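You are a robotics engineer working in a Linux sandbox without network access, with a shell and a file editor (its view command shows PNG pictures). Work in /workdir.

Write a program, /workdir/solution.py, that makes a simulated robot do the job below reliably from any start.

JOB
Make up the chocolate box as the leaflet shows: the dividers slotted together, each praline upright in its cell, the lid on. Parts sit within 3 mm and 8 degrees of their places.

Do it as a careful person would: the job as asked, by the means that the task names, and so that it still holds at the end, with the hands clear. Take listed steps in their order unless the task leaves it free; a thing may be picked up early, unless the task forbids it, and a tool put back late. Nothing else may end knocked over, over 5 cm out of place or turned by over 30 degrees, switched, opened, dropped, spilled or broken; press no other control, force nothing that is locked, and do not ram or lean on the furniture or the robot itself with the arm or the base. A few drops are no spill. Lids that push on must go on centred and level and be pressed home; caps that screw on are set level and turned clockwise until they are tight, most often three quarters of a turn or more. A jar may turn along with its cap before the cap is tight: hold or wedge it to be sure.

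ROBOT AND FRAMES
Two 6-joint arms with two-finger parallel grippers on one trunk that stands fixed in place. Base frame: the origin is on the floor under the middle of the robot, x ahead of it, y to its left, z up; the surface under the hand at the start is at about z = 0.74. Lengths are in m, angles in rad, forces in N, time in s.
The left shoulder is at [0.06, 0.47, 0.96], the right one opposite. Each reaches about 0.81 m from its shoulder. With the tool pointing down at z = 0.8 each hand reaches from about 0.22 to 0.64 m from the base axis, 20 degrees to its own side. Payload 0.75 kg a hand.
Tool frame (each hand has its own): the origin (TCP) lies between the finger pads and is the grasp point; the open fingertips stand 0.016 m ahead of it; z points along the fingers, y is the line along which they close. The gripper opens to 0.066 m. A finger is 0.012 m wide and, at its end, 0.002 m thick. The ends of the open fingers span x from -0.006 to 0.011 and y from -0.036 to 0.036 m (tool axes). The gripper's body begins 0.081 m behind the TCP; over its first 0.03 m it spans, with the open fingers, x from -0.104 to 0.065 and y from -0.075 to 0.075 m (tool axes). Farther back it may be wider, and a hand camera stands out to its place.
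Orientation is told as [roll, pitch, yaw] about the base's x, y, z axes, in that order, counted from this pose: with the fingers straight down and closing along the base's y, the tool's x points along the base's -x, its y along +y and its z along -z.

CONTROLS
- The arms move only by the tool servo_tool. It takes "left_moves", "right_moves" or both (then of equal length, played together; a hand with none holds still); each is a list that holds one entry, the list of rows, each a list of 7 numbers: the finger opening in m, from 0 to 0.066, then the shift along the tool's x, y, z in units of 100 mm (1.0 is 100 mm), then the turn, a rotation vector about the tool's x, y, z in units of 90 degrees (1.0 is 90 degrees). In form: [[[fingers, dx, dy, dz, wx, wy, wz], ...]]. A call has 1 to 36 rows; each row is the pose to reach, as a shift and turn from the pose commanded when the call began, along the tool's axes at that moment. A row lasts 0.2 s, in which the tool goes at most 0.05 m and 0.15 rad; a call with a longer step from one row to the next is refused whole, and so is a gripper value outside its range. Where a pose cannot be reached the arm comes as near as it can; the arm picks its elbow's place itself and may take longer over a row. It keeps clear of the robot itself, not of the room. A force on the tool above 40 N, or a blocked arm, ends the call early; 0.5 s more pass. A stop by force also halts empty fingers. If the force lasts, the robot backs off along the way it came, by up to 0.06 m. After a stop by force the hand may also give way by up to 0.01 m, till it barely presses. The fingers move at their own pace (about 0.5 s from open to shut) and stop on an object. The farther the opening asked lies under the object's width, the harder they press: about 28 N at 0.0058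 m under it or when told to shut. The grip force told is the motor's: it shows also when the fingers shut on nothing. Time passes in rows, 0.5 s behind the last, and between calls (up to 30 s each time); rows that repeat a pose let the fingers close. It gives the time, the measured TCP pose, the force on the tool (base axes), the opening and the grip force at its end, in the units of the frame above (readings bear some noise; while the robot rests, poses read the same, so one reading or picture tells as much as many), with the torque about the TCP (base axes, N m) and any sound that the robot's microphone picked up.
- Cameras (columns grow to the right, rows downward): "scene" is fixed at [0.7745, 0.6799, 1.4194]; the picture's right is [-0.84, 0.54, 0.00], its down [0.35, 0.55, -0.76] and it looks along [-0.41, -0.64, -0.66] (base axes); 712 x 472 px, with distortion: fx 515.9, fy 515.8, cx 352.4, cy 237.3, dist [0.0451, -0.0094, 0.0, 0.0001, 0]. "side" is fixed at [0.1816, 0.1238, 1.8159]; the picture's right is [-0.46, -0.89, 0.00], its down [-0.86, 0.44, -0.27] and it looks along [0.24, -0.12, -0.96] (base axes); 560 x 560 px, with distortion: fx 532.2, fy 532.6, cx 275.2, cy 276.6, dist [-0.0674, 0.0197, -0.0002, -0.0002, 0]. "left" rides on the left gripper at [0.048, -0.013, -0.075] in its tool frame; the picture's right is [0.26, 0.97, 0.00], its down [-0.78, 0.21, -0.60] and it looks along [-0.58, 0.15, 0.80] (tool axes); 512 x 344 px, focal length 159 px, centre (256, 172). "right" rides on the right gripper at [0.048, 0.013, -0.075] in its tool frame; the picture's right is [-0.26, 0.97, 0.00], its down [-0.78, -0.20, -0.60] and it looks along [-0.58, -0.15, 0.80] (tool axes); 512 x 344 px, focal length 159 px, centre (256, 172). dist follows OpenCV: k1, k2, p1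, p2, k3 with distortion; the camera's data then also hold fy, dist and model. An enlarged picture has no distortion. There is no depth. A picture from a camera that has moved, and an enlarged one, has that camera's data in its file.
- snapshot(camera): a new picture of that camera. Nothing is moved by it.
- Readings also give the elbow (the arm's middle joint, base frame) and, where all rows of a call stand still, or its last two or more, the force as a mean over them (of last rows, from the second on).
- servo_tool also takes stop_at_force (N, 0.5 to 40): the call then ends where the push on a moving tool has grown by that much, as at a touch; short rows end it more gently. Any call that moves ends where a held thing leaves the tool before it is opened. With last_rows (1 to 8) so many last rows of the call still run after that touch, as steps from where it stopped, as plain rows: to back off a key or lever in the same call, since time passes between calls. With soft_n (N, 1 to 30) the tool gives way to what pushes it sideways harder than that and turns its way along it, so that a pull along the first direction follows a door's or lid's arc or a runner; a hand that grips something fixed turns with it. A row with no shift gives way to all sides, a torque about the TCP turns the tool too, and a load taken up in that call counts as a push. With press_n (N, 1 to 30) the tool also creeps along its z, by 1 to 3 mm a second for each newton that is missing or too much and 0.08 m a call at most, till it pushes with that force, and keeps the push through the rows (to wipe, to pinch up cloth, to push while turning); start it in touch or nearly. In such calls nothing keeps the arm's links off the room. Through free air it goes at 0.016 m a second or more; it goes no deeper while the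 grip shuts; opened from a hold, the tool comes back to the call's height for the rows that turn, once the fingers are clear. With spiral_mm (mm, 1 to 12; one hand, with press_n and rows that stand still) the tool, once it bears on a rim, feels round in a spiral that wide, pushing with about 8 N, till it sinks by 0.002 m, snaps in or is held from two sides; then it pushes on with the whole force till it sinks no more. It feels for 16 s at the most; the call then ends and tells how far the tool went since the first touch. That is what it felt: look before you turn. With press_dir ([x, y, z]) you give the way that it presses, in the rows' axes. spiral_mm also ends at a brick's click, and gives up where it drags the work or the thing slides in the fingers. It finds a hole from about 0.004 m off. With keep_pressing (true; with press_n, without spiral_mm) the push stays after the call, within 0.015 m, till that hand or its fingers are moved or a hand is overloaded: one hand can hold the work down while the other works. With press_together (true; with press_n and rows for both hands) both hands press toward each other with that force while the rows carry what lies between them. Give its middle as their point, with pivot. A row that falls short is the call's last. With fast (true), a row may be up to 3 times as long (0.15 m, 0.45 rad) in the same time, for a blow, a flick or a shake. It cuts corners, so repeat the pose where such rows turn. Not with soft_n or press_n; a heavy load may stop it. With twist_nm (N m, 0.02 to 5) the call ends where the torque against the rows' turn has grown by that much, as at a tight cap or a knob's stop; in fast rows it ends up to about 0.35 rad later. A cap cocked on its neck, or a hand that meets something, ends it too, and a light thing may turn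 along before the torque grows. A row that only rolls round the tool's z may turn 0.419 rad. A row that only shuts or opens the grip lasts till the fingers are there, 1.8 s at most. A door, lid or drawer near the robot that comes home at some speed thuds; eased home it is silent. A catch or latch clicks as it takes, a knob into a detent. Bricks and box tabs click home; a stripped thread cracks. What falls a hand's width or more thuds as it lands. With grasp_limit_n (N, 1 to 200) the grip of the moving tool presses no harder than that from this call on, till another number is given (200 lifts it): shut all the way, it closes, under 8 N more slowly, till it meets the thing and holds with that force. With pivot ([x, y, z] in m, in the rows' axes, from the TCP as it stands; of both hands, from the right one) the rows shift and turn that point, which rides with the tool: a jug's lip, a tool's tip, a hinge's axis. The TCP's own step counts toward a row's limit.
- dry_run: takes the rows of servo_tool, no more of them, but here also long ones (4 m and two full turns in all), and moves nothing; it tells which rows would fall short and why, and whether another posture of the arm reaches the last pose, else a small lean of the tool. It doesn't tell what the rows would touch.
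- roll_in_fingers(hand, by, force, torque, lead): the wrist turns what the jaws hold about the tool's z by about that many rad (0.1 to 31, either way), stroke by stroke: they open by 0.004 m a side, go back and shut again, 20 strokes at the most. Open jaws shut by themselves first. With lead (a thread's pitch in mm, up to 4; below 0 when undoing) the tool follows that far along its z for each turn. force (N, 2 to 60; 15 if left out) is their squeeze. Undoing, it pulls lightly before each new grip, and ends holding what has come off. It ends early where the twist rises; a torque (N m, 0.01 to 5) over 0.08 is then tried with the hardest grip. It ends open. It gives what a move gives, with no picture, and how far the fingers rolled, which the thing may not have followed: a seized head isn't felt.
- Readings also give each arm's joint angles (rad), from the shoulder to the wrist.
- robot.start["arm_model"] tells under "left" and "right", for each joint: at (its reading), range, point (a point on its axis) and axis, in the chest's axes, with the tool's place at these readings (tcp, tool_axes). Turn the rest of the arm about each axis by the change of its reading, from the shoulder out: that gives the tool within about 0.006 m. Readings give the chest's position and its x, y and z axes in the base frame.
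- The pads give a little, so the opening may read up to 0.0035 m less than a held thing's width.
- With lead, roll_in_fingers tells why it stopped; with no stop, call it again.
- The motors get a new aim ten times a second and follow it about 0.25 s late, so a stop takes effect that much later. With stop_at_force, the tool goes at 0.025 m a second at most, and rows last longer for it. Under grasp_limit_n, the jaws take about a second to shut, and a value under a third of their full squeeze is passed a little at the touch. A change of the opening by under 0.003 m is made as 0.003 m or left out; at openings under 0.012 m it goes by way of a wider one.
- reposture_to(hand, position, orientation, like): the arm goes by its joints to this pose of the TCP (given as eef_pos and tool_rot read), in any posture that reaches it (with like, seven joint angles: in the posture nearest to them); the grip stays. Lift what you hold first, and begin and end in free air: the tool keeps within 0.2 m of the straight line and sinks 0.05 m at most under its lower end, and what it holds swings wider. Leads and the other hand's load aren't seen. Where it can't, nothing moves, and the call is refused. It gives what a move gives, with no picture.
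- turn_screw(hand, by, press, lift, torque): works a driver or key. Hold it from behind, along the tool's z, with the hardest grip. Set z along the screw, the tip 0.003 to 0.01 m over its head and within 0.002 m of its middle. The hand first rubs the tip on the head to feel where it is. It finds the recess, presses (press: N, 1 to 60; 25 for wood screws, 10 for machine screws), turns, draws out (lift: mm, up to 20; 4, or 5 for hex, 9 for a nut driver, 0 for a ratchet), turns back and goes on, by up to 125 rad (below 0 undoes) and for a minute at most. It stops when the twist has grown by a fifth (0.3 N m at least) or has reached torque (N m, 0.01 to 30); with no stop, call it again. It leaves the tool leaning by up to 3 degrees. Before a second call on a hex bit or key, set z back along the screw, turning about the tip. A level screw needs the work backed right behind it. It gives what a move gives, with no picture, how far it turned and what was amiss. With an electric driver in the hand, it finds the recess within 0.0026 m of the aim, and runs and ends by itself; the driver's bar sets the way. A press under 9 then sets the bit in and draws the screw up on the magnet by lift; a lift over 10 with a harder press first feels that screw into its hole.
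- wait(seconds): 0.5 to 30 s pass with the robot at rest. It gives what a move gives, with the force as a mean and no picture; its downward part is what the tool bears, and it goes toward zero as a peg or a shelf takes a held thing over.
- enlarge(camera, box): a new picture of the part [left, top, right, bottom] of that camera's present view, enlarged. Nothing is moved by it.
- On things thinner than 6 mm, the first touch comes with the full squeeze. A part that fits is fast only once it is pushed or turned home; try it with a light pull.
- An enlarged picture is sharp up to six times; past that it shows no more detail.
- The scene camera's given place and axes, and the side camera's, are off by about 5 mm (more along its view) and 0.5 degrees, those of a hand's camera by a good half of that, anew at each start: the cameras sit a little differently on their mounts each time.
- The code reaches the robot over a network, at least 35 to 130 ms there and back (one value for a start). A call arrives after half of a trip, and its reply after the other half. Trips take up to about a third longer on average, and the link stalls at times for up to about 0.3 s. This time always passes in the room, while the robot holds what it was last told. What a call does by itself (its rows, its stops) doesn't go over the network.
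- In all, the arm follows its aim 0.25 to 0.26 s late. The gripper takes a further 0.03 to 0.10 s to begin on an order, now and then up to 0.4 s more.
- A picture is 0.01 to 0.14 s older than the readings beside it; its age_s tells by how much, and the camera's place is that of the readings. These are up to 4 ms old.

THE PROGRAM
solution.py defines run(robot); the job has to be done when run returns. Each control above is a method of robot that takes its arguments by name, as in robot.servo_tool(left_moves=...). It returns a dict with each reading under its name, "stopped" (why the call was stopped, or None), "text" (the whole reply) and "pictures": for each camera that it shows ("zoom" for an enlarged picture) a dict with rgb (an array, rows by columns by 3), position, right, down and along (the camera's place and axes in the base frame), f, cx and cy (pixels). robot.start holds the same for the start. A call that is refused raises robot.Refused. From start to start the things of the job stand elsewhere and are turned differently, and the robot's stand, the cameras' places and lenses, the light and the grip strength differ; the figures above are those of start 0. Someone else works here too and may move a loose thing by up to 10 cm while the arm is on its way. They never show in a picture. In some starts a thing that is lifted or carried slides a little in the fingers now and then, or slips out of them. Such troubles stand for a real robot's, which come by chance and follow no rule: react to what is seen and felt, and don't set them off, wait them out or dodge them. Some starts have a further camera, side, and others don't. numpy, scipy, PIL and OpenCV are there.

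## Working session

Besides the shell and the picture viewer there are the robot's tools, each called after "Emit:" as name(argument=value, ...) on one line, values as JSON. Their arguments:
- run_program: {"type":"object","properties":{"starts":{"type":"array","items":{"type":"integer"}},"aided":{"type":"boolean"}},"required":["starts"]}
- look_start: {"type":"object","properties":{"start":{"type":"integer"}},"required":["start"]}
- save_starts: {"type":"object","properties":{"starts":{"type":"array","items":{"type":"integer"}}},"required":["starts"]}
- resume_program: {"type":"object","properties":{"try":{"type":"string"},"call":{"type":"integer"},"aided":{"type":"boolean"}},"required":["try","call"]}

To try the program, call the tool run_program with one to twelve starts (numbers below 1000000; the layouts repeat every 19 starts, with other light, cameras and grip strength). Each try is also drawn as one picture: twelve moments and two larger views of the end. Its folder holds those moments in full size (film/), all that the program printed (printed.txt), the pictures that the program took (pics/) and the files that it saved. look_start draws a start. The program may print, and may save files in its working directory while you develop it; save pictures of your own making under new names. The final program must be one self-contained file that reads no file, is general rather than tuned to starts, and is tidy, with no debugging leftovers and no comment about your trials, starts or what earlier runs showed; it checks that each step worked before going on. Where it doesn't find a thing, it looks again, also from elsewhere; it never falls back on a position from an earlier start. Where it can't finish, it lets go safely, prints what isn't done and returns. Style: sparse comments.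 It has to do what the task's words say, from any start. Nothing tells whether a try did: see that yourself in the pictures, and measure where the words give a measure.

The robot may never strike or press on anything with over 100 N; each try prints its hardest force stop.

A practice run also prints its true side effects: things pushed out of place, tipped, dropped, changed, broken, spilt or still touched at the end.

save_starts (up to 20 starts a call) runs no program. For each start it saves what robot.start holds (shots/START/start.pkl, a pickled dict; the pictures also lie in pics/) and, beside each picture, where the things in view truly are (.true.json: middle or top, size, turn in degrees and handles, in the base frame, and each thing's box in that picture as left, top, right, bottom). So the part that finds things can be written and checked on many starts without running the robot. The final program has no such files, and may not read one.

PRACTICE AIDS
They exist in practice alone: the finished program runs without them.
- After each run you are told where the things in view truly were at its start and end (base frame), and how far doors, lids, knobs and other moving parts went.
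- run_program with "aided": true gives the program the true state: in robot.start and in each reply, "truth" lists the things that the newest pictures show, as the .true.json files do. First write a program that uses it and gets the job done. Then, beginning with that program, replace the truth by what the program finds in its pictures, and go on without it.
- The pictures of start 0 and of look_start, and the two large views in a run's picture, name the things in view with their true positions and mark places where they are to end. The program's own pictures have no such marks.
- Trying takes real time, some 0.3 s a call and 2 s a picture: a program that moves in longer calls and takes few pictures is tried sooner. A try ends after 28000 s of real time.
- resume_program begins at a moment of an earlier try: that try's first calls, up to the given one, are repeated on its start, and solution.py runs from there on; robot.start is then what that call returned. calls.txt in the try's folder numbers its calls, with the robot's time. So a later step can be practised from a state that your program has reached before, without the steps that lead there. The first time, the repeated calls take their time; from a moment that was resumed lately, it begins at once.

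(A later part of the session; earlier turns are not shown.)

```bash
cd /workdir; cat src/50_find.py src/55_pralines_seen.py src/60_cell.py
```

```text
# ---------------------------------------------------------------- finding things on the table

CELL = 2 * MM
GRID = np.dstack(np.meshgrid(np.arange(0.16, 0.78, CELL), np.arange(-0.68, 0.76, CELL), indexing="ij"))
STANDING = (0.02, 0.02, 0.5 * MM, 0.003, 0.003, 0.2)
FREE = (0.02, 0.02, 0.02, 0.08, 0.08, 0.2)


def rectified(view, z):
    """The picture as seen from above at height z, and how much each cell of it counts."""
    points = np.dstack([GRID, np.full(GRID.shape[:2], z)])
    pixels, depth = view.project(points), view.depth(points)
    steep = (view.pose.p[2] - z) / np.linalg.norm(points - view.pose.p, axis=-1)
    detail = np.minimum(view.f * CELL / np.maximum(depth, 0.05), 1.5)
    return view.colours(pixels), view.shows(pixels) * (depth > 0.05) * (steep > 0.4) * detail ** 2 * steep ** 3


def overhead(views, z, *measures):
    totals, weights = np.zeros((len(measures), *GRID.shape[:2])), 1e-3
    for view in views:
        rgb, weight = rectified(view, z)
        for total, measure in zip(totals, measures):
            total += weight * (measure(rgb) if callable(measure) else likeness(rgb, measure))
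        weights = weights + weight
    return (totals / weights).astype(np.float32)


def footprint(pose, length, width):
    local = (GRID - pose.p[:2]) @ pose.R[:2, :2]
    return (np.abs(local) < np.array([length, width]) * MM / 2).all(-1)


def matches(score, z, count, apart, yaws=np.arange(0, 180, 5) * DEG):
    """Best places of a pattern; score gets a function that averages a map over a zone of the pattern."""
    x, y = np.meshgrid(*[np.arange(-55, 56) * CELL / MM] * 2, indexing="ij")
    best, best_yaw = np.full(GRID.shape[:2], -9.0), np.zeros(GRID.shape[:2])
    for yaw in yaws:
        u, v = np.abs(x * np.cos(yaw) + y * np.sin(yaw)), np.abs(y * np.cos(yaw) - x * np.sin(yaw))

        def mean(layer, zone):
            mask = zone(u, v).astype(np.float32)
            return cv2.filter2D(layer, -1, mask / mask.sum(), borderType=cv2.BORDER_CONSTANT)

        mean.yaw = yaw
        value = score(mean)
        best_yaw[value > best] = yaw
        best = np.maximum(best, value)
    found = []
    for _ in range(count):
        at = np.unravel_index(best.argmax(), best.shape)
        found.append((float(best[at]), flat(*GRID[at], z, best_yaw[at])))
        best[np.linalg.norm(GRID - GRID[at], axis=-1) < apart] = -9
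    return found


def border(length, width, inner, outer):
    def zone(u, v):
        beyond = np.maximum(u - length / 2, v - width / 2)
        return (beyond > inner) & (beyond < outer)
    return zone


def ribbon(u, v):
    return (u < 80) & (v < 7)


def box_candidates(views, packed=False):
    red, gold = overhead(views, TABLE + RIM / 2, RED, GOLD)

    def score(mean):
        value = mean(red, border(163, 83, -5, 3)) - mean(red, border(163, 83, 15, 25))
        return value if packed else value - mean(red + gold, lambda u, v: (u < 55) & (v < 15))

    return [pose for value, pose in matches(score, TABLE, 3, 0.06) if value > 0.2]


def lid_candidates(views):
    red, gold = overhead(views, BOARD + LID_HEIGHT, RED, GOLD)

    def score(mean):
        return np.minimum(mean(gold, ribbon) - mean(gold, lambda u, v: (u < 80) & (v > 22) & (v < 38)),
                          2 * (mean(red, border(168, 88, -4, 1)) - mean(red, border(168, 88, 15, 25))))

    return [pose for value, pose in matches(score, BOARD, 2, 0.06) if value > 0.2]


def divider_candidates(views, length, clear):
    gold, mat = overhead(views, BOARD + DIVIDER_HEIGHT - MM, GOLD, MAT)
    gold = ramp(gold, 0.04, 0.2) * clear

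    def beside(u, v):
        return (u < length / 2) & (v > 15) & (v < 22)

    def score(mean):
        def strip(low, high):
            return mean(gold, lambda u, v: (u >= low) & (u < high) & (v < 2.1))

        along = np.min([strip(k * length / 6, (k + 1) * length / 6) for k in range(3)], 0)
        return (along - strip(length / 2 + 3, length / 2 + 13) - mean(gold, beside)) * ramp(mean(mat, beside), 0.1, 0.4)

    log('div',[(round(v,2),(p.p[:2]*1e3).astype(int).tolist()) for v,p in matches(score, BOARD, 2 if length>100 else 5, 0.04, np.arange(0, 180, 3) * DEG)])  #DBG
    return [pose for value, pose in matches(score, BOARD, 3, 0.04, np.arange(0, 180, 3) * DEG) if value > 0.55]


def oddness(rgb):
    """How much a place differs from the ground around it."""
    ground = cv2.medianBlur(rgb.astype(np.uint8), 31) + 12.0
    change = np.log((rgb + 12.0) / ground)
    tint = np.linalg.norm(change - change.mean(-1, keepdims=True), axis=-1)
    return np.maximum.reduce([ramp(tint, 0.15, 0.3), ramp(change.mean(-1), -0.45, -0.75), ramp(change[..., 2], 0.1, 0.3)])


def praline_candidates(views, clear):
    odd = overhead(views, TABLE + 0.018, oddness)[0]

    def score(mean):
        return (mean(odd, lambda u, v: np.hypot(u, v) < 12) - 1.5 * mean(odd, lambda u, v: np.abs(np.hypot(u, v) - 21) < 2)) * clear

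    return [pose.p for value, pose in matches(score, TABLE + 0.014, 14, 0.022, [0]) if value > 0.3]


def ground_marks(views):
    """Where the mats lie, and what the leaflet covers: it is lighter and less yellow than the wood around it."""
    grey, green, blue = overhead(views, BOARD, MAT, lambda rgb: rgb[..., 1], lambda rgb: rgb[..., 2])
    wood = ((grey < 0.1) & (green > 30) & (GRID[..., 0] > 0.35)).astype(np.float32)
    green, blue = (light * cv2.GaussianBlur(wood, (0, 0), 35) / (cv2.GaussianBlur(wood * light, (0, 0), 35) + 1e-6) for light in (green, blue))
    paper = cv2.morphologyEx(((green > 1.08) & (blue > 1.1 * green)).astype(np.uint8), cv2.MORPH_OPEN, np.ones((3, 3)))
    _, labels, sizes, _ = cv2.connectedComponentsWithStats(paper * (GRID[..., 0] > 0.56))
    leaflet = (labels > 0) & (sizes[labels, cv2.CC_STAT_WIDTH] * CELL > 0.15) & np.isin(labels, labels[GRID[..., 0] > 0.68])
    return cv2.morphologyEx((grey > 0.5).astype(np.uint8), cv2.MORPH_OPEN, np.ones((7, 7))) > 0, np.maximum.accumulate(leaflet)


def table_front(views):
    """How far each place lies behind the table's front edge."""
    colours = np.log(np.dstack(overhead(views, TABLE, *[lambda rgb, k=k: rgb[..., k] for k in range(3)])) + 12)
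    jump = np.linalg.norm(colours[3:] - colours[:-3], axis=-1)
    columns = np.flatnonzero(np.abs(GRID[0, :, 1]) < 0.6)
    slopes, rows = np.arange(-4, 5) * 0.01, np.arange(10, 100)
    shifts = np.round(slopes[:, None] * GRID[0, columns, 1] / CELL).astype(int)
    score = np.percentile(jump[np.maximum(rows[:, None, None] + shifts, 0), columns], 35, axis=-1)
    last = np.flatnonzero(score.max(1) > 0.3 * score.max())[-1]
    score[:max(last - 3, 0)] = 0
    row, slope = np.unravel_index(score.argmax(), score.shape)
    return GRID[..., 0] - GRID[rows[row] + 2, 0, 0] - slopes[slope] * GRID[..., 1]


def along_axis(p, axis):
    """A pose with this z axis."""
    spin = np.cross(UP, axis)
    return Pose(p, turn(spin / (norm(spin) + 1e-9) * np.arccos(np.clip(axis[2], -1, 1))) if axis[2] > -0.9999 else turn([np.pi, 0, 0]))


def directions(count):
    z, angle = np.linspace(1, -1, count), np.arange(count) * 2.39996
    return np.c_[np.sqrt(1 - z * z) * np.cos(angle), np.sqrt(1 - z * z) * np.sin(angle), z]


class Patch:
    """The part of a view around a point, seen straight on, rated for cup and for each dome."""

    SIDE, GRAIN = 84, 0.7 * MM

    def __init__(self, view, point):
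        self.eye, distance = view.pose.p, norm(point - view.pose.p)
        self.pose = along_axis(self.eye, (point - self.eye) / distance)
        self.f = distance / self.GRAIN
        u = (np.arange(2 * self.SIDE) - self.SIDE + 0.5) / 2 / self.f
        pixels = view.project(self.pose @ (np.dstack([*np.meshgrid(u, u), np.ones((len(u), len(u)))]) * distance))
        rgb, shown = view.colours(pixels), view.shows(pixels)
        pale = likeness(rgb, WHITE)
        ground = np.percentile(pale[shown & (np.hypot(*np.meshgrid(u, u)) * distance > 0.02)], 70) if shown.mean() > 0.5 else 9
        maps = {stuff: likeness(rgb, stuff) for stuff in (CUP, RED, GOLD, BLUE)}
        coloured = np.maximum.reduce(list(maps.values()))
        maps[WHITE] = 0.35 * (1 - coloured) + 0.65 * ramp(pale - ground, 0.1, 0.3) * (1 - coloured)
        for stuff in (RED, GOLD, BLUE):
            maps[stuff] = np.maximum(maps[stuff], 0.5 * ramp(rgb.max(-1), 215, 245) * ramp(pale - ground, 0.1, 0.3))
        self.maps = {stuff: cv2.resize(((2 * like - 1) * shown).astype(np.float32), (self.SIDE,) * 2, interpolation=cv2.INTER_AREA)
                     for stuff, like in maps.items()}

    def masks(self, colour, pose):
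        """Where the cup and the dome would show."""
        cup, dome = masks = np.zeros((2, self.SIDE, self.SIDE), np.uint8)
        for mask, part in zip(masks, PRALINE[colour]):
            q = self.pose.inv @ (pose @ part.corners)
            pixels = q[:, :2] / q[:, 2:] * self.f + (self.SIDE - 1) / 2
            cv2.fillConvexPoly(mask, cv2.convexHull(np.round(pixels * 8).astype(np.int32)), 1, cv2.LINE_8, 3)
        if (self.eye - pose.p) @ pose.R[:, 2] > 0:
            return cup > dome, dome > 0
        return cup > 0, dome > cup

    def score(self, colour, pose):
        cup, dome = self.masks(colour, pose)
        return (self.maps[CUP][cup].sum() + self.maps[colour][dome].sum()) * (self.GRAIN / (12.3 * MM)) ** 2 / np.pi

    def match(self, colour, pose):
        """Best score with the praline shifted across the view, and the ray to it there."""
        edge = self.SIDE // 2 - 24
        scores = sum(cv2.matchTemplate(self.maps[stuff], mask[edge:-edge, edge:-edge].astype(np.float32), cv2.TM_CCORR)
                     for stuff, mask in zip((CUP, colour), self.masks(colour, pose)))
        _, best, _, at = cv2.minMaxLoc(scores)
        return best, self.pose.R @ np.r_[(np.array(at) - edge) / self.f, 1]


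def nearest_point(eyes, rays, guess):
    """Where the rays meet, leaning on the guess's height."""
    rows = [np.eye(3) - np.outer(ray, ray) / (ray @ ray) for ray in rays]
    prior = np.diag([1e-6, 1e-6, 0.02])
    return np.linalg.solve(sum(rows) + prior, sum(row @ eye for row, eye in zip(rows, eyes)) + prior @ guess)


class Praline:
    """Colour and pose of the praline near a point; real tells whether there is one."""

    def __init__(self, views, point, colours=tuple(DOMES), axes=directions(120), height=5 * MM, others=()):
        patches, found = [Patch(view, point) for view in views], []
        for colour in colours:
            for axis in axes:
                scores, rays = zip(*[patch.match(colour, along_axis(point, axis)) for patch in patches])
                found.append((sum(scores), colour, axis, rays))
        found.sort(key=lambda each: -each[0])
        self.quality = -9
        for _, colour, axis, rays in found[:4]:
            guess = along_axis(nearest_point([patch.eye for patch in patches], rays, point), axis)
            fit = Fit(views, PRALINE[colour], guess, [CUP, colour], (height, height, height, 0.2, 0.2, 1e-3), (2.5, 1.5, 1), 2 * MM, others)
            quality = np.mean([patch.score(colour, fit.pose) for patch in patches])
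            if quality > self.quality:
                self.quality, self.colour, self.pose, self.fit = quality, colour, fit.pose, fit
        self.real = self.quality > 0.45 and self.fit.share > 0.25 or self.fit.share > 0.65


# ---------------------------------------------------------------- the robot at its table

HIGH = 0.87
CALIBRATION_VIEWS = [(0, 0, 0, 0.27), (0.5, 0, 0.8, 0.2), (0.5, 0.25, -1.0, 0.28), (0, 0.1, -1.5, 0.25),
                     (-0.5, 0, -0.8, 0.2), (-0.5, 0.25, 1.0, 0.28), (0, 0.1, 1.5, 0.2), (0, 0.35, 0, 0.22)]


def lowest(pose):
    return min((pose @ hull)[:, 2].min() for hull in HAND_HULLS + finger_hulls(WIDE))


def corners(shape, pose):
    return pose @ np.vstack([part.corners for part in shape])


def level(pose, z):
    return flat(*pose.p[:2], z, pose.yaw)


def turned_like(pose, model):
    """The one of a symmetric thing's two poses that lies nearer to the model's."""
    return pose if pose.R[:, 0] @ model.R[:, 0] >= 0 else pose @ flat(0, 0, 0, np.pi)


class Cell:
    def __init__(self, robot):
        self.robot = robot
        self.left, self.right = self.arms = [Arm(robot, side) for side in ("left", "right")]
        self.fixed_cameras = [name for name in ("scene", "side") if name in robot.start["pictures"]]
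        self.box = None

    def view_of(self, picture, arm=None):
        view = View(picture)
        if arm:
            view.q = arm.chain.joints(view.pose @ arm.given_mount.inv, arm.q)
            view.q = arm.q if view.q is None else view.q
            view.pose = arm.chain.pose(view.q + arm.offsets) @ arm.mount
        self.mask(view, arm)
        PICS.append(dict(picture,rgb=cv2.imencode('.png',picture['rgb'],[16,6])[1],pose=(view.pose.p,view.pose.R),hidden=cv2.imencode('.png',view.hidden)[1],tag=(getattr(self,'tag',''),arm and arm.side),arms=[(a.pose.p,a.pose.R,a.gap) for a in self.arms])); view.n=len(PICS)-1  #DBG
        return view

    def mask(self, view, arm):
        view.hidden[:] = 0
        for each in self.arms:
            hulls = [view.pose @ arm.mount.inv @ hull for hull in finger_hulls(arm.gap)] if each is arm else each.hulls()
            for hull in hulls:
                if view.depth(hull).min() > (-1 if each is arm else 0):
                    view.paint(view.hidden, hull)

    def look(self, arm):
        return self.view_of(self.robot.snapshot(camera=arm.side)["pictures"][arm.side], arm)

    def look_fixed(self):
        return [self.view_of(self.robot.snapshot(camera=name)["pictures"][name]) for name in self.fixed_cameras]

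    def zoom(self, arm, points, margin=8 * MM):
        lens = arm.lens
        lens.pose = arm.camera
        depth = np.maximum(lens.depth(points), 0.04)[:, None]
        pixels, spare = lens.project(points), margin * lens.f / depth
        low, high = np.clip((pixels - spare).min(0), 0, lens.size), np.clip((pixels + spare).max(0), 0, lens.size)
        half = lens.size / 2 * np.clip(((high - low) / lens.size).max(), 1 / 6, 1)
        middle = np.clip((low + high) / 2, half, lens.size - half)
        box = [int(round(v)) for v in (*(middle - half), *(middle + half))]
        return self.view_of(self.robot.enlarge(camera=arm.side, box=box)["pictures"]["zoom"], arm)

    def viewpoint(self, arm, target, distance, side=0.0, slant=0.0, roll=0.0, ahead=0.15):
        """A pose from which the hand's camera sees the target; more slanted and farther off as the reach demands."""
        for far in distance * np.array([1, 1.25, 1.55, 1.9]):
            spot, poses = arm.mount.p + far * np.array([-np.sin(ahead), 0, np.cos(ahead)]), []
            for lean in np.arange(0, 1.2, 0.05):
                R = about_z(arm.bearing(target) + side) @ turn([0, -lean, 0]) @ pointing_down(roll)
                pose = Pose(target - R @ spot, R)
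                if len(poses) <= round(slant / 0.05) and lowest(pose) > TABLE + 0.065 and arm.can(pose, 0.57):
                    poses.append(pose)
            if poses:
                return poses[-1]
        return None

    def travel(self, arm, goal, **options):
        """Up, across and down, clear of everything on the table."""
        reach = 0.015 if min(lowest(goal), lowest(arm.pose)) < TABLE + 0.055 else 0.1
        if norm((goal.p - arm.pose.p)[:2]) < reach and norm(turn_of(goal.R @ arm.pose.R.T)) < 0.15:
            return arm.line(goal, **options)
        self.rise(arm)
        arm.swing(goal + UP * max(0, HIGH - 0.05 - lowest(goal)))
        if lowest(goal) < HIGH - 0.05:
            arm.line(goal, **options)

    def visit(self, arm, pose):
        """Goes to a viewpoint, if there is one; tells whether the hand got there."""
        try:
            return pose is not None and not self.travel(arm, pose)
        except Stopped:
            return False

    def rise(self, arm):
        missing = HIGH - 0.05 - lowest(arm.pose)
        if missing > 5 * MM:
            arm.line(arm.pose + UP * missing)

    def park(self, arm):
        self.travel(arm, Pose(arm.chain.shoulder + [0.25, 0, 0.02], pointing_down(0)))

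    def calibrate(self):
        """Finds the box, and from several views of it the joints' offsets and the cameras' mounts."""
        for arm in self.arms:
            self.park(arm)
        candidates = box_candidates(self.look_fixed())
        for _ in range(7):
            for arm in self.arms:
                arm.offsets, arm.mount = np.zeros(6), arm.given_mount
            candidates = candidates or box_candidates(self.survey())
            if candidates:
                self.box, sightings = candidates.pop(0), []
                # The last round shows that the box has not been moved meanwhile.
                rounds = (self.left, 8, 5), (self.right, 8, 5), (self.left, 2, 1)
                if all(self.calibrate_arm(arm, sightings, views) >= needed for arm, views, needed in rounds):
                    return
                candidates = box_candidates(self.look_fixed()) if len(sightings) > 2 else candidates
        raise Trouble("the box is not found")

    def calibrate_arm(self, arm, sightings, count):
        """Adds sightings of the box; tells how many of them agree with the rest."""
        tips, before, misfit = [], len(sightings), np.zeros(0)
        for number, (side, slant, roll, distance) in enumerate(CALIBRATION_VIEWS[:count]):
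            if not self.visit(arm, self.viewpoint(arm, self.box.p + UP * RIM / 2, distance, side, slant, roll)):
                continue
            if count > 2 and len(tips) < 3:
                tips.append(self.zoom(arm, corners(fingertips(arm.gap), arm.pose + arm.pose.R[:, 2] * 0.008), 0))
                self.find_fingertips(arm, tips)
            view = self.look(arm)
            guesses = [self.box] if len(sightings) > before else [c for c in box_candidates([view]) if norm(c.p - self.box.p) < 0.13]
            fits = [Fit([view], BOX, turned_like(guess, self.box), [RED], FREE, (20, 12, 6, 3), 4 * MM) for guess in guesses]
            fit = max(fits, key=lambda f: f.share, default=None)
            log('cal',arm.side,number,view.n,fit and (fit.pose,round(fit.share,2)))  #DBG
            if fit and fit.share > 0.5:
                view = self.zoom(arm, corners(BOX, fit.pose))
                fit = Fit([view], BOX, fit.pose, [RED], FREE, (4, 2, 1))
                log('   ',view.n,fit.pose,round(fit.share,2),fit.count)  #DBG
                if fit.share > 0.7 and fit.count > 150:
                    spread = np.linalg.inv(fit.info + 1e-3 * np.eye(6)) + np.diag([0.4 * MM] * 3 + [0.08 * DEG] * 3) ** 2
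                    sightings.append((arm, view.q, view.pose.inv @ fit.pose, np.linalg.cholesky(np.linalg.inv(spread)).T))
                    misfit = self.adjust(sightings)
                    log('    misfit',misfit.round(1))  #DBG
            if number >= 2 and len(sightings) == before or (misfit > 8).any():
                break
        self.park(arm)
        return 0 if (misfit > 8).any() else (misfit[before:] < 3).sum()

    def find_fingertips(self, arm, views):
        for view in views:
            view.pose = arm.given_mount
            view.hidden[:] = 1
            for s in (-1, 1):
                view.paint(view.hidden, np.array(cuboid((-14, 18), (s * (arm.gap * 500 - 8), s * (arm.gap * 500 + 12)), (3, 24))) * MM, 0)
        fit = Fit(views, fingertips(arm.gap), Pose(), [DARK], [4 * MM] * 3 + [1e-4] * 3, (5, 3, 1.5, 1), 0.7 * MM)
        log('tips',fit.pose,round(fit.share,2))  #DBG
        arm.mount_guess = (fit.pose.inv @ arm.given_mount, 0.4 * MM) if fit.share > 0.6 else (arm.given_mount, 3 * MM)

    def adjust(self, sightings):
        arms = [arm for arm in self.arms if any(s[0] is arm for s in sightings)]
        scale = np.concatenate([[3 * DEG] * 6 + [arm.mount_guess[1]] * 3 + [0.3 * DEG] * 3 for arm in arms] + [[0.1, 0.1, 0.5]])
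        guess = self.box

        def misses(x):
            values = x * scale
            for arm, own in zip(arms, values[:-3].reshape(-1, 12)):
                arm.offsets, arm.mount = own[:6], moved(own[6:]) @ arm.mount_guess[0]
            self.box = flat(*(guess.p[:2] + values[-3:-1]), TABLE, guess.yaw + values[-1])
            return np.concatenate([weight @ ((arm.chain.pose(q + arm.offsets) @ arm.mount @ seen).inv @ self.box).vector
                                   for arm, q, seen, weight in sightings] + [x])

        x = least_squares(misses, np.zeros(len(scale)), loss="soft_l1", f_scale=2, diff_step=None, ftol=1e-4).x
        return np.sqrt((misses(x)[:-len(x)].reshape(-1, 6) ** 2).mean(1))

    def survey(self, arms=None):
        views = []
        for arm in arms or self.arms:
            for x, y in ((0.3, 0.52), (0.5, 0.52), (0.54, 0.28), (0.4, 0.36), (0.26, 0.33), (0.27, 0.17), (0.34, 0.04), (0.52, 0.05)):
                if self.visit(arm, self.viewpoint(arm, np.array([x, y * arm.outward, TABLE]), 0.3)):
                    views.append(self.look(arm))
            self.park(arm)
        return views
```

```bash
cd /workdir; cat src/80_pralines.py src/85_lid.py
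```

```text
# ---------------------------------------------------------------- pralines

FAR_ROW, NEAR_ROW = (RED, GOLD, BLUE, WHITE), (BLUE, WHITE, GOLD, RED)
GENTLE = 4
PACKING_DEPTH, TURNING_DEPTH = -1 * MM, 4 * MM
YAWS = np.arange(0, 360, 7.5) * DEG
UPRIGHT = 14 * DEG


def around(centre, R, depth):
    """Tool pose whose fingertips reach depth past the centre."""
    return Pose(centre - R @ (PAD - [0, 0, depth]), R)


def cell_clearance(place, points):
    """How far the lowest of these points (box axes) stays above what surrounds a cell; the short dividers turn at a touch."""
    inside = (np.abs(points[:, :2] - place.p[:2]) < np.array([16.5, 18]) * MM).all(1)
    over_wall = (np.abs(points[:, :2]) > np.array([78, 38]) * MM).any(1)
    return (points[:, 2] - np.where(over_wall, RIM, np.where(inside, FLOOR, FLOOR + DIVIDER_HEIGHT))).min()


class PralineWork:
    """The right hand finds the pralines, stands fallen ones up and sets them in their cells."""

    def __init__(self, table):
        self.table, self.arm = table, table.right
        self.loose, self.held, self.errand, self.lost_at, self.delivered = [], None, None, None, False
        self.grips = 0

    # ------------------------------------------------------------ looking

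    def examine(self, point):
        table, arm = self.table, self.arm
        table.chart()
        poses = [table.viewpoint(arm, point, 0.17, side, slant) for side, slant in ((0, 0), (0.8, 0.4), (-0.8, 0.4), (0.4, 0.4), (-0.4, 0.4), (0, 0.5))]
        poses = [pose for pose in poses if pose and table.clearance(pose, WIDE) > 0.02]

        def worth(pair):
            a, b = ((pose @ arm.mount).p - point for pose in pair)
            return min(norm(a / norm(a) - b / norm(b)), 0.6) - 1.5 * (norm(a) + norm(b))

        arm.opening = WIDE
        views = [table.zoom(arm, [point], 0.03) for pose in max(combinations(poses, 2), key=worth, default=poses) if table.visit(arm, pose)]
        if not views:
            log('no view of',point*1e3)  #DBG
            return None
        sweet = Praline(views, point)
        log('examine',[v.n for v in views],(point*1e3).round(),sweet.colour,sweet.pose.p*1e3,round(sweet.pose.tilt/DEG),round(sweet.quality,2),round(sweet.fit.share,2)); [keep(v,[(PRALINE[sweet.colour],sweet.pose)],[sweet.fit]) for v in views]  #DBG
        return sweet if sweet.real and abs(sweet.pose.p[2] - TABLE - 0.014) < 0.012 else None

    def note(self, sweet):
        if sweet and all(norm(sweet.pose.p - other.pose.p) > 0.015 for other in self.loose):
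            self.loose.append(sweet)
        self.table.sweets = [each.pose.p for each in self.loose]

    def forget(self, sweet):
        self.loose = [each for each in self.loose if each is not sweet]
        self.note(None)

    def collect(self, points, tried):
        """Examines these places until all pralines are known; tells whether they are."""
        missing = 8 - sum(shape in PRALINE.values() for shape, _ in self.table.packed)
        for point in points:
            known = [(sweet.pose.p, 0.018) for sweet in self.loose] + [(other, 0.01) for other in tried]
            if len(self.loose) < missing and all(norm((point - other)[:2]) > near for other, near in known):
                tried.append(point)
                self.note(self.examine(point))
        return len(self.loose) >= missing

    def search(self, near=None):
        table, arm, tried = self.table, self.arm, []
        arm.opening, self.lost_at = WIDE, None
        near = arm.chain.shoulder[:2] + [0.38, 0.25] if near is None else near[:2]
        for views in table.searches(arm, np.r_[near, TABLE]):
            table.box = table.box_in(views) or table.box
            if self.collect(table.sweets_in(views), tried):
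                return True
        return False

    def take_stock(self):
        if not self.collect(list(self.table.sweets), []):
            self.search()

    # ------------------------------------------------------------ taking

    def holds(self):
        return self.arm.opening == 0 and 0.018 < self.arm.gap < 0.031

    def close_on(self, pose, tool):
        arm = self.arm
        arm.opening = 0.038
        arm.line(tool + UP * 0.02, tool + UP * 0.012, step=0.008)
        arm.line(tool, step=0.006)
        arm.trim(tool, PAD, (1.2, 1.2, 0.9), 12)
        self.held = Pose(arm.pose.inv @ pose.p * [1, 0, 1], arm.pose.R.T @ pose.R)
        arm.grip(0, grasp_limit_n=GENTLE)
        self.grips += 1
        log('  gripped',round(arm.gap*1e3,1),self.held.p*1e3,arm.reply[arm.side+'_grip_force'])  #DBG
        if not self.holds():
            arm.grip(0.038)
            arm.line(arm.pose + UP * 0.03)

    def take(self, sweet, R, depth, errand):
        """Lifts a praline off the table; errand is what is to be done with it."""
        table, arm, centre = self.table, self.arm, sweet.pose.p
        self.forget(sweet)
        arm.opening, self.lost_at, self.errand = 0.05, centre, errand
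        table.travel(arm, around(centre, R, depth) + UP * 0.035)
        view = table.zoom(arm, [centre], 0.028)
        seen = Praline([view], centre, [sweet.colour], [sweet.pose.R[:, 2]], 2 * MM)
        log('take',sweet.colour,view.n,(seen.pose.p-centre)*1e3,round(seen.pose.tilt/DEG),round(seen.quality,2),round(seen.fit.share,2)); keep(view,[(PRALINE[sweet.colour],seen.pose)],[seen.fit])  #DBG
        if seen.real:
            ray = seen.pose.p - view.pose.p
            centre = seen.pose.p + ray * 0.75 * (centre - seen.pose.p)[2] / ray[2]
            self.close_on(Pose(centre, sweet.pose.R), around(centre, R, depth))
        if self.holds():
            arm.line(arm.pose + UP * 0.012, arm.pose + UP * 0.045, step=0.012)

    def can_work(self, tool):
        return self.table.clearance(tool, 0.04) > 1.5 * MM and self.arm.can(tool, 0.59) and self.arm.can(tool + UP * 0.045, 0.59)

    def awkwardness(self, tool):
        arm = self.arm
        return (max(arm.stretch(tool) - 0.55, 0) / 0.025) ** 2 + 0.3 * wrap(heading(tool.R[:, 1]) - np.pi / 2 - arm.bearing(tool.p)) ** 2

    # ------------------------------------------------------------ standing up

    def stand_up(self, sweet):
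        """Takes a praline to a free spot, as near to upright as one turn of the wrist allows."""
        axis, options = sweet.pose.R[:, 2], []
        for yaw in YAWS:
            for lean in np.r_[-40:30:10, 30:56:5] * DEG:
                R = pointing_down(yaw, lean)
                cost = 6 * (R[:, 1] @ axis) ** 2 + self.awkwardness(around(sweet.pose.p, R, TURNING_DEPTH)) + lean ** 2
                for end in np.arange(-40, 46, 5) * DEG:
                    left = np.arccos(np.clip((pointing_down(yaw, end) @ R.T @ axis)[2], -1, 1))
                    options.append((cost + 8 * left + end ** 2, yaw, lean, end))
        self.table.chart(sweet.pose.p)
        can_take = cache(lambda yaw, lean: self.can_work(around(sweet.pose.p, pointing_down(yaw, lean), TURNING_DEPTH)))
        spot = cache(self.free_spot)
        for _, yaw, lean, end in sorted(options):
            if can_take(yaw, lean) and spot(end):
                log('stand_up',round(sweet.pose.tilt/DEG),(np.array([yaw,lean,end])/DEG).round(),spot(end)[0]*1e3)  #DBG
                return self.take(sweet, pointing_down(yaw, lean), TURNING_DEPTH, partial(self.set_down, sweet.colour, *spot(end)))
        raise Trouble("a praline is out of reach")

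    def free_spot(self, lean):
        """A point on open ground, and tool axes with this lean that reach it."""
        for point in self.table.open_ground(self.arm):
            tools = [around(point + UP * 0.014, pointing_down(yaw, lean), TURNING_DEPTH) for yaw in YAWS[::2]]
            for tool in sorted(tools, key=self.awkwardness)[:12]:
                if self.can_work(tool):
                    return point, tool.R
        return None

    def set_down(self, colour, point, R):
        arm = self.arm
        lower = -corners(PRALINE[colour], Pose(R=R @ self.held.R))[:, 2].min()
        tool = Pose(point + UP * (lower + 2 * MM) - R @ self.held.p, R)
        arm.carry(tool + UP * 0.05)
        arm.line(tool, step=0.008)
        arm.trim(tool, PAD, (9, 9, 1.5), 4)
        arm.grip(0.04)
        arm.line(arm.pose + UP * 0.04)
        sweet = self.examine(point + UP * CUP_HEIGHT)
        if sweet and sweet.pose.tilt < 30 * DEG:
            sweet.pose = Pose(sweet.pose.p)
        self.note(sweet)
        self.lost_at, self.grips = None if sweet else point, 0

    # ------------------------------------------------------------ packing

    def cells(self):
        """Colours and places in the leaflet's order, as seen from the robot."""
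        leftward = 1 if self.table.box.R[1, 0] > 0 else -1
        return [(colour, Pose([leftward * (0.06 - 0.04 * k), leftward * side * 0.02, FLOOR + CUP_HEIGHT]))
                for side, row in ((-1, FAR_ROW), (1, NEAR_ROW)) for k, colour in enumerate(row)]

    def lowering(self, place, tool, gap=0.025):
        """The tool raised till its slightly opened fingers clear the cell, and by how much; leaning, it wanders more."""
        spare = 0.5 * MM + 4 * MM * norm(tool.R[:2, 2])
        rise = max(0, spare - cell_clearance(place, (self.table.box.inv @ tool) @ finger_points(max(gap, 0.025) + 0.0035)))
        return tool + UP * rise, rise

    def plan(self, sweet, place):
        """Cost and tool axes for taking and for setting down, with the same lean."""
        table, options = self.table, []
        table.chart(sweet.pose.p)
        for lean in np.arange(0, 41, 5) * DEG:
            ends = [self.lowering(place, around(table.box @ place.p, pointing_down(yaw, lean), PACKING_DEPTH)) for yaw in table.box.yaw + YAWS[::2]]
            ends = sorted([(self.awkwardness(tool) + fall / (4 * MM), tool) for tool, fall in ends], key=lambda each: each[0])
            starts = sorted([around(sweet.pose.p, pointing_down(yaw, lean), PACKING_DEPTH) for yaw in YAWS[::2]], key=self.awkwardness)
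            end = next((each for each in ends[:8] if self.arm.can(each[1], 0.595) and self.arm.can(each[1] + UP * 0.045, 0.595)), None)
            start = next((tool for tool in starts[:14] if self.can_work(tool)), None)
            if start and end:
                options.append((end[0] + 0.5 * self.awkwardness(start) + 5 * lean ** 2, start.R, end[1].R))
        return min(options, key=lambda option: option[0], default=None)

    def pack(self, colour, place):
        self.delivered, self.grips = False, 0
        for _ in range(40):
            try:
                if self.holds():
                    self.errand()
                elif self.delivered:
                    if self.settle(colour, place):
                        return self.table.packed.append((PRALINE[colour], place))
                elif self.lost_at is not None:
                    self.search(self.lost_at)
                else:
                    self.fetch(colour, place)
            except Stopped:
                self.lost_at = self.arm.pose.p
        raise Trouble("a praline could not be set in its cell")

    def fetch(self, colour, place):
        fitting = [sweet for sweet in self.loose if sweet.colour == colour and sweet.pose.tilt < UPRIGHT]
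        tipped = [sweet for sweet in self.loose if sweet.pose.tilt >= UPRIGHT]
        if not fitting and tipped:
            return self.stand_up(min(tipped, key=lambda each: (each.colour != colour, each.pose.tilt)))
        if not fitting:
            self.loose = []
            if not self.search() and all(sweet.colour != colour for sweet in self.loose):
                raise Trouble("a praline is not found")
            return None
        sweet = min(fitting, key=lambda each: norm(each.pose.p - self.arm.chain.shoulder))
        sweet.pose = Pose(sweet.pose.p)
        plan = self.plan(sweet, place)
        if plan is None or plan[0] > 12 and norm(sweet.pose.p - self.arm.chain.shoulder) > 0.65:
            return self.stand_up(sweet)
        log('PACK',colour,place.p*1e3,round(plan[0],1),[(np.array([heading(R[:,1])-np.pi/2-self.table.box.yaw,np.arccos(-R[2,2])])/DEG).round() for R in plan[1:]])  #DBG
        return self.take(sweet, plan[1], PACKING_DEPTH + min(self.grips, 3) * MM, partial(self.put, colour, place, plan[2]))

    def see_box(self, things=()):
        table = self.table
        view = table.zoom(self.arm, corners(BOX, table.box))
        fit = Fit([view], BOX, level(table.box, TABLE), [RED], LEVEL, (8, 4, 2, 1), others=table.contents(table.box) + list(things))
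        log('  box',view.n,fit.pose,round(fit.share,2),fit.count); keep(view,[(BOX,fit.pose)],[fit])  #DBG
        if fit.share > 0.5:
            table.box = fit.pose
        return fit.share > 0.5

    def put(self, colour, place, R):
        table, arm = self.table, self.arm
        arm.carry(Pose(table.box @ place.p + UP * 0.045 - R @ self.held.p, R))
        guess = along_axis(arm.pose @ self.held.p, arm.pose.R @ self.held.R[:, 2])
        if not self.see_box([(PRALINE[colour], guess)]):
            table.chart()
            point = next(table.open_ground(arm))
            self.errand = partial(self.set_down, colour, point, pointing_down(arm.bearing(point), np.arccos(-R[2, 2])))
            self.errand()
            return table.bring_box(arm)
        view = table.zoom(arm, [guess.p], 0.016)
        fit = Fit.best([view], PRALINE[colour], [guess, guess + UP * -0.004], [CUP, colour], (1.5 * MM,) * 3 + (0.06, 0.06, 1e-3), (2.5, 1.5, 1))
        log('  in hand',view.n,round(arm.gap*1e3,1),self.held.p*1e3,arm.pose.inv@fit.pose.p*1e3,round(fit.pose.tilt/DEG),round(fit.share,2)); keep(view,[(PRALINE[colour],fit.pose)],[fit])  #DBG
        if fit.share > 0.4:
            self.held.p = arm.pose.inv @ fit.pose.p * [1, 0, 1]
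        return self.release(place, R)

    def release(self, place, R):
        table, arm = self.table, self.arm
        at = self.held.p - [0.4 * MM, 0, 0]
        tool, fall = self.lowering(place, Pose(table.box @ place.p + UP * 1.5 * MM - R @ at, R), arm.gap)
        self.delivered = True
        for attempt in range(3):
            if attempt:
                arm.line(arm.pose + UP * 0.03, step=0.008)
                arm.anchor()
            goal = tool + UP * (0.5 + attempt) * MM
            arm.line(goal + UP * 0.012, step=0.008)
            arm.trim(goal + UP * 0.012, at, (1, 1, 2), 6)
            arm.line(goal, step=0.004)
            if arm.trim(goal, at, (0.6, 0.6, 1), 12):
                break
        log('  release',round(fall*1e3+1.5,1),(table.box.inv@(arm.pose@at)-place.p)*1e3,arm.force)  #DBG
        arm.grip(arm.gap + 0.0032)
        log('  opened',round(arm.gap*1e3,1),(table.box.inv@(arm.pose@at)-place.p)*1e3)  #DBG
        arm.line(arm.pose + UP * 0.02, step=0.007)
        arm.opening = WIDE
        arm.line(arm.pose + UP * 0.03)

    def locate(self, colour, place):
        """Where the praline stands in its cell, or None."""
        table, arm = self.table, self.arm
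        for side in (None, 0, 0.7, -0.7):
            if side is not None:
                arm.opening = WIDE
                table.visit(arm, table.viewpoint(arm, table.box @ place.p, 0.16, side))
            if not self.see_box():
                table.find_box(arm)
                continue
            view = table.zoom(arm, [table.box @ place.p], 0.02)
            others = [(BOX, table.box)] + [(shape, table.box @ at) for shape, at in table.packed if at is not place]
            fit = Fit([view], PRALINE[colour], table.box @ place, [CUP, colour], (4 * MM, 4 * MM, 0.3 * MM, 0.01, 0.01, 1e-3), (6, 3, 1.5, 1), others=others)
            log('  LANDED',colour,view.n,(table.box.inv@fit.pose.p-place.p)*1e3,round(fit.share,2),fit.count,true_miss(table,colour,place)); keep(view,[(PRALINE[colour],fit.pose)],[fit])  #DBG
            if fit.share > 0.3:
                return fit.pose
        return None

    def settle(self, colour, place):
        """Tells whether the praline stands in its cell."""
        pose = self.locate(colour, place)
        self.delivered, self.lost_at = False, None if pose else self.table.box.p
        return pose is not None


# ---------------------------------------------------------------- the lid

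LID_PLACE = flat(0, 0, 17.5 * MM, 0)
BY_BOW = pinch(0, 0, LID_HEIGHT + 2 * MM, 0)
HANGING = (4 * MM, 1 * MM, 3 * MM, 2 * DEG, 3 * DEG, 1 * DEG)
WIDELY = (10, 6, 3, 1.5, 1)


class LidStep:
    """The left hand takes the lid by its bow and presses it on, while the right hand's camera follows the box."""

    def __init__(self, table):
        self.table, self.arm = table, table.left
        self.held, self.bridge, self.on_box = BY_BOW.inv, None, False

    def run(self):
        for _ in range(14):
            try:
                if self.holds():
                    self.put_on()
                elif self.bridge is None:
                    self.prepare()
                elif not self.on_box:
                    self.fetch()
                elif self.inspect():
                    return
            except Stopped:
                continue
        raise Trouble("the lid could not be put on")

    def holds(self):
        return self.arm.opening == 0 and 0.01 < self.arm.gap < 0.024

    def tool(self, depth, out=0.0, tilt=0.0):
        """Holds the lid's corner next to the arm so many mm under the rim and out from the box, lower than the rest by tilt mm."""
        box = turned_like(self.table.box, flat(0, 0, 0, self.arm.bearing(self.table.box.p)))
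        x, y = np.where((box.inv @ self.arm.chain.shoulder)[:2] > 0, 1, -1)
        corner = np.array([83 * x, 43 * y, 0]) * MM
        slant = turn([-y * tilt / 86, x * tilt / 166, 0])
        return box @ Pose(corner + np.array([out * x, out * y, -depth]) * MM + UP * RIM, slant) @ Pose(-corner) @ self.held.inv

    def in_reach(self):
        return all(self.arm.can(self.tool(depth, -5), 0.595) for depth in (-45, 12))

    def watch(self, things=()):
        """The box as the right hand's camera sees it, or None."""
        table = self.table
        view = table.zoom(table.right, corners(BOX, table.box))
        fit = Fit([view], BOX, level(table.box, TABLE), [RED], LEVEL, (8, 4, 2, 1), others=table.contents(table.box) + list(things))
        log('  watch',view.n,fit.pose,round(fit.share,2),fit.count); keep(view,[(BOX,fit.pose)],[fit])  #DBG
        return level(fit.pose, TABLE) if fit.share > 0.5 else None

    def prepare(self):
        """The lid will hide the box from the left camera, so both cameras measure it beforehand."""
        table, arm = self.table, self.arm
        table.station()
        if self.in_reach():
            arm.opening = WIDE
            table.travel(arm, self.tool(-30))
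            own, other = table.close_up(arm, BOX, level(table.box, TABLE), [RED], LEVEL, others=table.contents(table.box)), self.watch()
            if own.share > 0.5 and other:
                table.box = level(own.pose, own.pose.p[2])
                self.bridge = table.box @ other.inv
                return
        table.recover_box()

    def find(self):
        table, arm = self.table, self.arm
        arm.opening = WIDE
        for views in table.searches(arm, table.lid.p if table.lid else arm.chain.shoulder * [1, 1, 0] + [0.3, -0.08, TABLE]):
            guess = table.lid_in(views)
            if guess:
                table.visit(arm, table.viewpoint(arm, guess.p + UP * LID_HEIGHT, 0.2))
                fit = table.close_up(arm, LID, guess, [RED], RESTING, WIDELY)
                if fit.share > 0.5:
                    table.lid = fit.pose
                    return
        raise Trouble("the lid is not found")

    def fetch(self):
        table, arm = self.table, self.arm
        self.find()
        ways = [way for way in both_ways(table.lid) if arm.can(way @ BY_BOW + UP * 0.05, 0.6)]
        if not ways:
            raise Trouble("the lid is out of reach")
        lid = min(ways, key=lambda way: abs(wrap(way.yaw - arm.bearing(way.p))))
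        arm.opening = 0.04
        table.travel(arm, lid @ BY_BOW + UP * 0.04)
        fit = table.close_up(arm, LID, lid, [RED], RESTING, WIDELY)
        if fit.share > 0.5:
            goal = fit.pose @ BY_BOW
            arm.line(goal + UP * 0.02, goal, step=0.008)
            arm.trim(goal, PAD, (1.5, 1, 1), 8)
            self.held = arm.pose.inv @ fit.pose
            arm.grip(0, grasp_limit_n=200)
            log('lid gripped',arm.gap,arm.reply['left_grip_force'],self.held)  #DBG
            if self.holds():
                arm.line(arm.pose + UP * 0.02, arm.pose + UP * 0.07, step=0.012)
            else:
                arm.grip(0.04)

    def measure(self):
        """Measures the lid in the hand and the box under it; tells whether both were seen."""
        table, arm = self.table, self.arm
        fit = table.close_up(arm, LID, arm.pose @ self.held, [RED], HANGING, WIDELY)
        if fit.share > 0.5:
            self.held = arm.pose.inv @ fit.pose
        box = self.watch([(LID, arm.pose @ self.held)])
        log('  held',self.held)  #DBG
        if box:
            table.box = self.bridge @ box
        else:
            table.recover_box()
        return box is not None

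    def put_on(self):
        """Hooks one corner over the box, draws it snug, levels the lid and presses it home."""
        table, arm = self.table, self.arm
        table.station()
        if not self.in_reach():
            return table.recover_box()
        arm.carry(self.tool(-45))
        table.lid = level(table.box, TABLE)
        if not self.measure():
            return None
        arm.line(self.tool(-6, 4.5, 8), step=0.008)
        if not self.measure():
            return None
        arm.trim(self.tool(-6, 4.5, 8), self.held.p, (1.2, 1.2, 1.5), 6)
        arm.line(self.tool(5, 4.5, 8), step=0.003)
        arm.trim(self.tool(5, 4.5, 8), self.held.p, (1.5, 1.5, 1), 4)
        log('  hooked',self.tool(5,4.5,8).inv@arm.pose,arm.force,true_lid(table))  #DBG
        home = self.tool(12.5, -5)
        arm.line(self.tool(5, -3, 8), self.tool(5, -5), home, step=0.002)
        log('  down',home.inv@arm.pose,arm.force,true_lid(table))  #DBG
        if arm.pose.p[2] - home.p[2] > 5 * MM:
            return arm.line(arm.pose + UP * 0.015, arm.pose + UP * 0.05, step=0.005)
        self.on_box = True
        arm.line(home + UP * -0.011, step=0.002)
        arm.send([arm.aim] * 3)
        log('  pressed',home.inv@arm.pose,arm.force,true_lid(table))  #DBG
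        arm.line(home + UP * MM, step=0.004)
        arm.grip(0.034)
        return arm.line(arm.pose + UP * 0.04, step=0.01)

    def inspect(self):
        """Tells whether the lid lies level, right down on the box."""
        table, arm = self.table, self.arm
        arm.opening = WIDE
        table.visit(arm, table.viewpoint(arm, table.box.p + UP * RIM, 0.22, slant=0.3))
        lid = table.close_up(arm, LID, table.box @ LID_PLACE, [RED], RESTING, WIDELY, [(BOX, table.box)])
        box = table.close_up(arm, BOX, level(lid.pose, table.box.p[2]), [RED], LEVEL, (4, 2, 1), [(LID, lid.pose)])
        miss = (box.pose @ LID_PLACE).inv @ lid.pose
        log('LID',miss,round(lid.share,2),round(box.share,2),true_lid(table))  #DBG
        self.on_box = lid.share > 0.5 and abs(miss.p[2]) < 3 * MM and miss.tilt < 2.2 * DEG
        return self.on_box
```

```bash
cd /workdir; cat dev/hdr.py dev/dbg.py dev/off.py dev/ed.py build.py see.py dev/lg.sh dev/st.py; cp -r src src_v5
```

```text
import pickle,time
np.set_printoptions(suppress=True,linewidth=200,precision=2)
GM=[];LAG=[];TRIM=[];PICS=[];LOG=[]
Pose.__repr__=lambda s:'<%s %s>'%((s.p*1e3).round(1),np.degrees(turn_of(s.R)).round(1))
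def log(*a):
    LOG.append(' '.join(str(round(x,3)) if isinstance(x,float) else str(x) for x in a))
    try: open('log.txt','a').write(LOG[-1]+'\n')
    except Exception: pass
def _name(s):
    s=list(s)
    return [k for k,v in globals().items() if k.isupper() and (isinstance(v,list) or hasattr(v,'parts')) and k not in('PICS','LOG') and len(list(v))>1 and list(v)[0] is s[0]][:1]
def keep(view,items=(),fits=()):
    PICS[view.n].setdefault('drawn',[]).append(dict(pose=(view.pose.p,view.pose.R),items=[(_name(s),p.p,p.R) for s,p in items],marks=[e for f in fits for v,P,e,n in getattr(f,'marks',[]) if v is view]))
def dump(c,**kw):
    pickle.dump(dict(pics=PICS,lag=LAG,log=LOG,cal=[(a.offsets,a.mount.p,a.mount.R) for a in c.arms],box=c.box and (c.box.p,c.box.R),**kw),open('z.pkl','wb'))
def _truth(table):
    try: return table.robot.snapshot(camera='scene').get('truth') if 'truth' in table.robot.start else None
    except Exception: return None
def true_miss(table,colour,place):
    T=_truth(table)
    if not T: return ''
    b=[t for t in T if t['name']=='chocolate box']
    if not b: return 'nobox'
    B=turned_like(flat(*b[0]['centre'][:2],TABLE,b[0]['yaw']*DEG),table.box); B=flat(*B.p,table.box.yaw)
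    P=[(B.inv@np.array(t['centre'])-place.p,t['tilt']) for t in T if 'praline' in t['name']]
    p=min(P,key=lambda p:norm(p[0][:2]),default=None)
    S=[round(wrap(t['yaw']-b[0]['yaw']-90,180)) for t in T if 'short' in t['name'] and norm(np.array(t['centre'])-b[0]['centre'])<.06]
    return 'TRUE',p and ((p[0][:2]*1e3).round(1).tolist(),p[1]),S
def true_lid(table):
    return [(t['centre'],t['yaw'],t['tilt']) for t in _truth(table) or [] if t['name'] in('chocolate box','chocolate box lid')]
import sys,glob,pickle,time,json
sys.path[:0]=['/workdir','/workdir/dev']
GM=[];LAG=[];TRIM=[];PICS=[]
def log(*a): print(*a)
for _f in sorted(glob.glob('/workdir/src/*.py')): exec(compile(open(_f).read(),_f,'exec'))
from mont import mont
from truth import truth
np.set_printoptions(suppress=True,linewidth=200,precision=2)
Pose.__repr__=lambda s:'<%s %s>'%((s.p*1e3).round(1),np.degrees(turn_of(s.R)).round(1))
def draw(view,items=(),fits=(),k=2,hidden=True):
    im=view.rgb.astype(np.uint8)[...,::-1].copy()
    if hidden: im[view.hidden>0,0]=np.minimum(im[view.hidden>0,0].astype(int)+60,255)
    im=cv2.resize(im,None,fx=k,fy=k,interpolation=cv2.INTER_CUBIC)
    pt=lambda a:tuple(np.round(((a+.5)*k-.5)*16).astype(int))
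    for f in fits:
        for v,P,e,n in getattr(f,'marks',[]):
            if v is view:
                for a in e: cv2.circle(im,pt(a),20,(255,0,0),-1,cv2.LINE_AA,4)
    for shape,pose in items:
        for st in set(p.stuff for p in shape):
            for a in contour(view,shape,pose,st,0.0012,[i for i in items if i[1] is not pose])[1]: cv2.circle(im,pt(a),10,(0,255,0),-1,cv2.LINE_AA,4)
    return im
def start(i): return pickle.load(open(f'/workdir/shots/{i}/start.pkl','rb'))
def load(run):
    Z=pickle.load(open(f'/workdir/runs/{run}/z.pkl','rb')); return Z
def view(Z,n):
    p=dict(Z['pics'][n]); p['rgb']=cv2.imdecode(p['rgb'],1); v=View(p); v.pose=Pose(*p['pose']); v.hidden=cv2.imdecode(p['hidden'],0); v.tag=p['tag']; v.n=n
    v.arms=[(Pose(a[0],a[1]),a[2]) for a in p['arms']]; return v
def views(Z,tag): return [view(Z,n) for n,p in enumerate(Z['pics']) if p['tag'][0]==tag]

def keep(*a): pass
def shown(Z,n,k=1):
    v=view(Z,n); im=draw(v,k=k,hidden=False); pt=lambda a:tuple(np.round(((a+.5)*k-.5)*16).astype(int))
    for d in Z['pics'][n].get('drawn',[]):
        v.pose=Pose(*d['pose'])
        for name,p,R in d['items']:
            if name:
                S=globals()[name[0]]
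                for st in set(q.stuff for q in S):
                    for a in contour(v,S,Pose(p,R),st,0.002)[1]: cv2.circle(im,pt(a),10,(0,255,0),-1,cv2.LINE_AA,4)
        for e in d['marks']:
            for a in e: cv2.circle(im,pt(a),14,(255,0,0),-1,cv2.LINE_AA,4)
    return im
def show(run,ns,cols=4,w=None,k=1,raw=False):
    Z=load(run); mont([draw(view(Z,n),k=k,hidden=False) if raw else shown(Z,n,k) for n in ns],cols,w=w,labels=ns)
from dbg import *
class Fake:
    def __init__(s,n): s.start=start(n%19)
def table(run):
    Z=load(run); T=Table(Fake(int(run.split('start')[1])))
    for a,(o,p,R) in zip(T.arms,Z['cal']): a.offsets=o; a.mount=Pose(p,R)
    A=views(Z,'finding the parts'); T.box=Pose(*Z['box']); T.front=table_front(A); T.mats,T.leaflet=ground_marks(A)
    return T,Z
import re
def sub(f,a,b):
    f='/workdir/src/'+f; s=open(f).read(); assert s.count(a)==1,(f,a,s.count(a)); open(f,'w').write(s.replace(a,b))
def func(f,name,new):
    """replace a whole function or method"""
    f='/workdir/src/'+f; L=open(f).read().split('\n')
    i=[k for k,l in enumerate(L) if re.match(r'\s*def '+name+r'\(',l) and len(l)-len(l.lstrip())<=4]; assert len(i)==1,(name,i); i=i[0]
    ind=len(L[i])-len(L[i].lstrip()); j=i+1
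    while j<len(L) and (not L[j].strip() or len(L[j])-len(L[j].lstrip())>ind): j+=1
    while not L[j-1].strip(): j-=1
    if new is None: L[i:j+(1 if ind else 2)]=[]
    else: L[i:j]=new.strip('\n').split('\n')
    open(f,'w').write('\n'.join(L))
"""build.py [dev|final] [extra files]: joins src/*.py into solution.py; #DBG lines are for development only."""
import sys,glob
mode=sys.argv[1]; fs=sorted(glob.glob('/workdir/src/*.py'))
txt=[open(f).read() for f in fs]
if mode=='final':
    out=''.join(l for l in ''.join(txt).splitlines(True) if '#DBG' not in l).rstrip()+'\n'
else:
    out=txt[0]+open('/workdir/dev/hdr.py').read()+''.join(txt[1:])+''.join(open(f).read() for f in sys.argv[2:])
open('/workdir/solution.py','w').write(out); compile(out,'s','exec'); print(len(out.splitlines()),'lines')
#!/bin/bash
# lg.sh RUN [from-pattern]
sed -n "/${2:-STEP finding the parts}/,\$p" /workdir/runs/$1/log.txt | grep -v "^cal\|misfit\|^tips\|File \|~~\|\^\^" | cut -c1-${W:-190}
import sys,glob,re,numpy as np
np.set_printoptions(precision=2,suppress=True,linewidth=200)
A=[]
for f in sorted(glob.glob(f'/workdir/runs/{sys.argv[1]}_*/log.txt')):
    L=open(f).read().splitlines(); num=lambda s:[float(x) for x in re.findall(r'-?\d+\.?\d*',s)]
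    out=[]
    for i,l in enumerate(L):
        if l.startswith('PACK'): pack=l
        if l.startswith('  release'): rel=num(l)
        if l.startswith('  opened'): op=num(l)
        if 'LANDED' in l and 'TRUE' in l and 'None' not in l:
            n=num(l); 
            if n[5]>.3: A.append([n[0],*n[2:4],*n[7:9],n[5],rel[0],*rel[1:3],*op[1:3],*num(pack)[-2:]]); out.append('%.1f'%np.hypot(*n[7:9])); S=n[10:]
    chk=[l.split()[-1] for l in L if l.startswith(' CHECK 157')]; seats=[l.split()[1] for l in L if l.startswith('  seat')]
    lid=[l for l in L if l.startswith('LID')]
    print(f.split('/')[-2],'long',*chk,'| seats',''.join(seats),'| pral',*out,'| shorts',S if out else '','| stops',sum(l.startswith('STOP') for l in L),'| lid',sum('hooked' in l for l in L),lid and lid[-1][4:52])
A=np.array(A); np.save('/tmp/A.npy',A)
print(len(A),'true sd',A[:,3:5].std(0),'mean',A[:,3:5].mean(0),'seen sd',A[:,1:3].std(0),'seen-true sd',(A[:,1:3]-A[:,3:5]).std(0))
print('release sd',A[:,7:9].std(0),'opened sd',A[:,9:11].std(0),'seen-opened',(A[:,1:3]-A[:,9:11]).std(0),'seen-release',(A[:,1:3]-A[:,7:9]).std(0))
for c in (1,2,3,4): m=A[:,0]==c; print(c,'true rms',np.sqrt((A[m,3:5]**2).mean()),'seen-true',np.sqrt(((A[m,1:3]-A[m,3:5])**2).mean()),'share',np.percentile(A[m,5],[0,50]))cat: see.py: No such file or directory
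```

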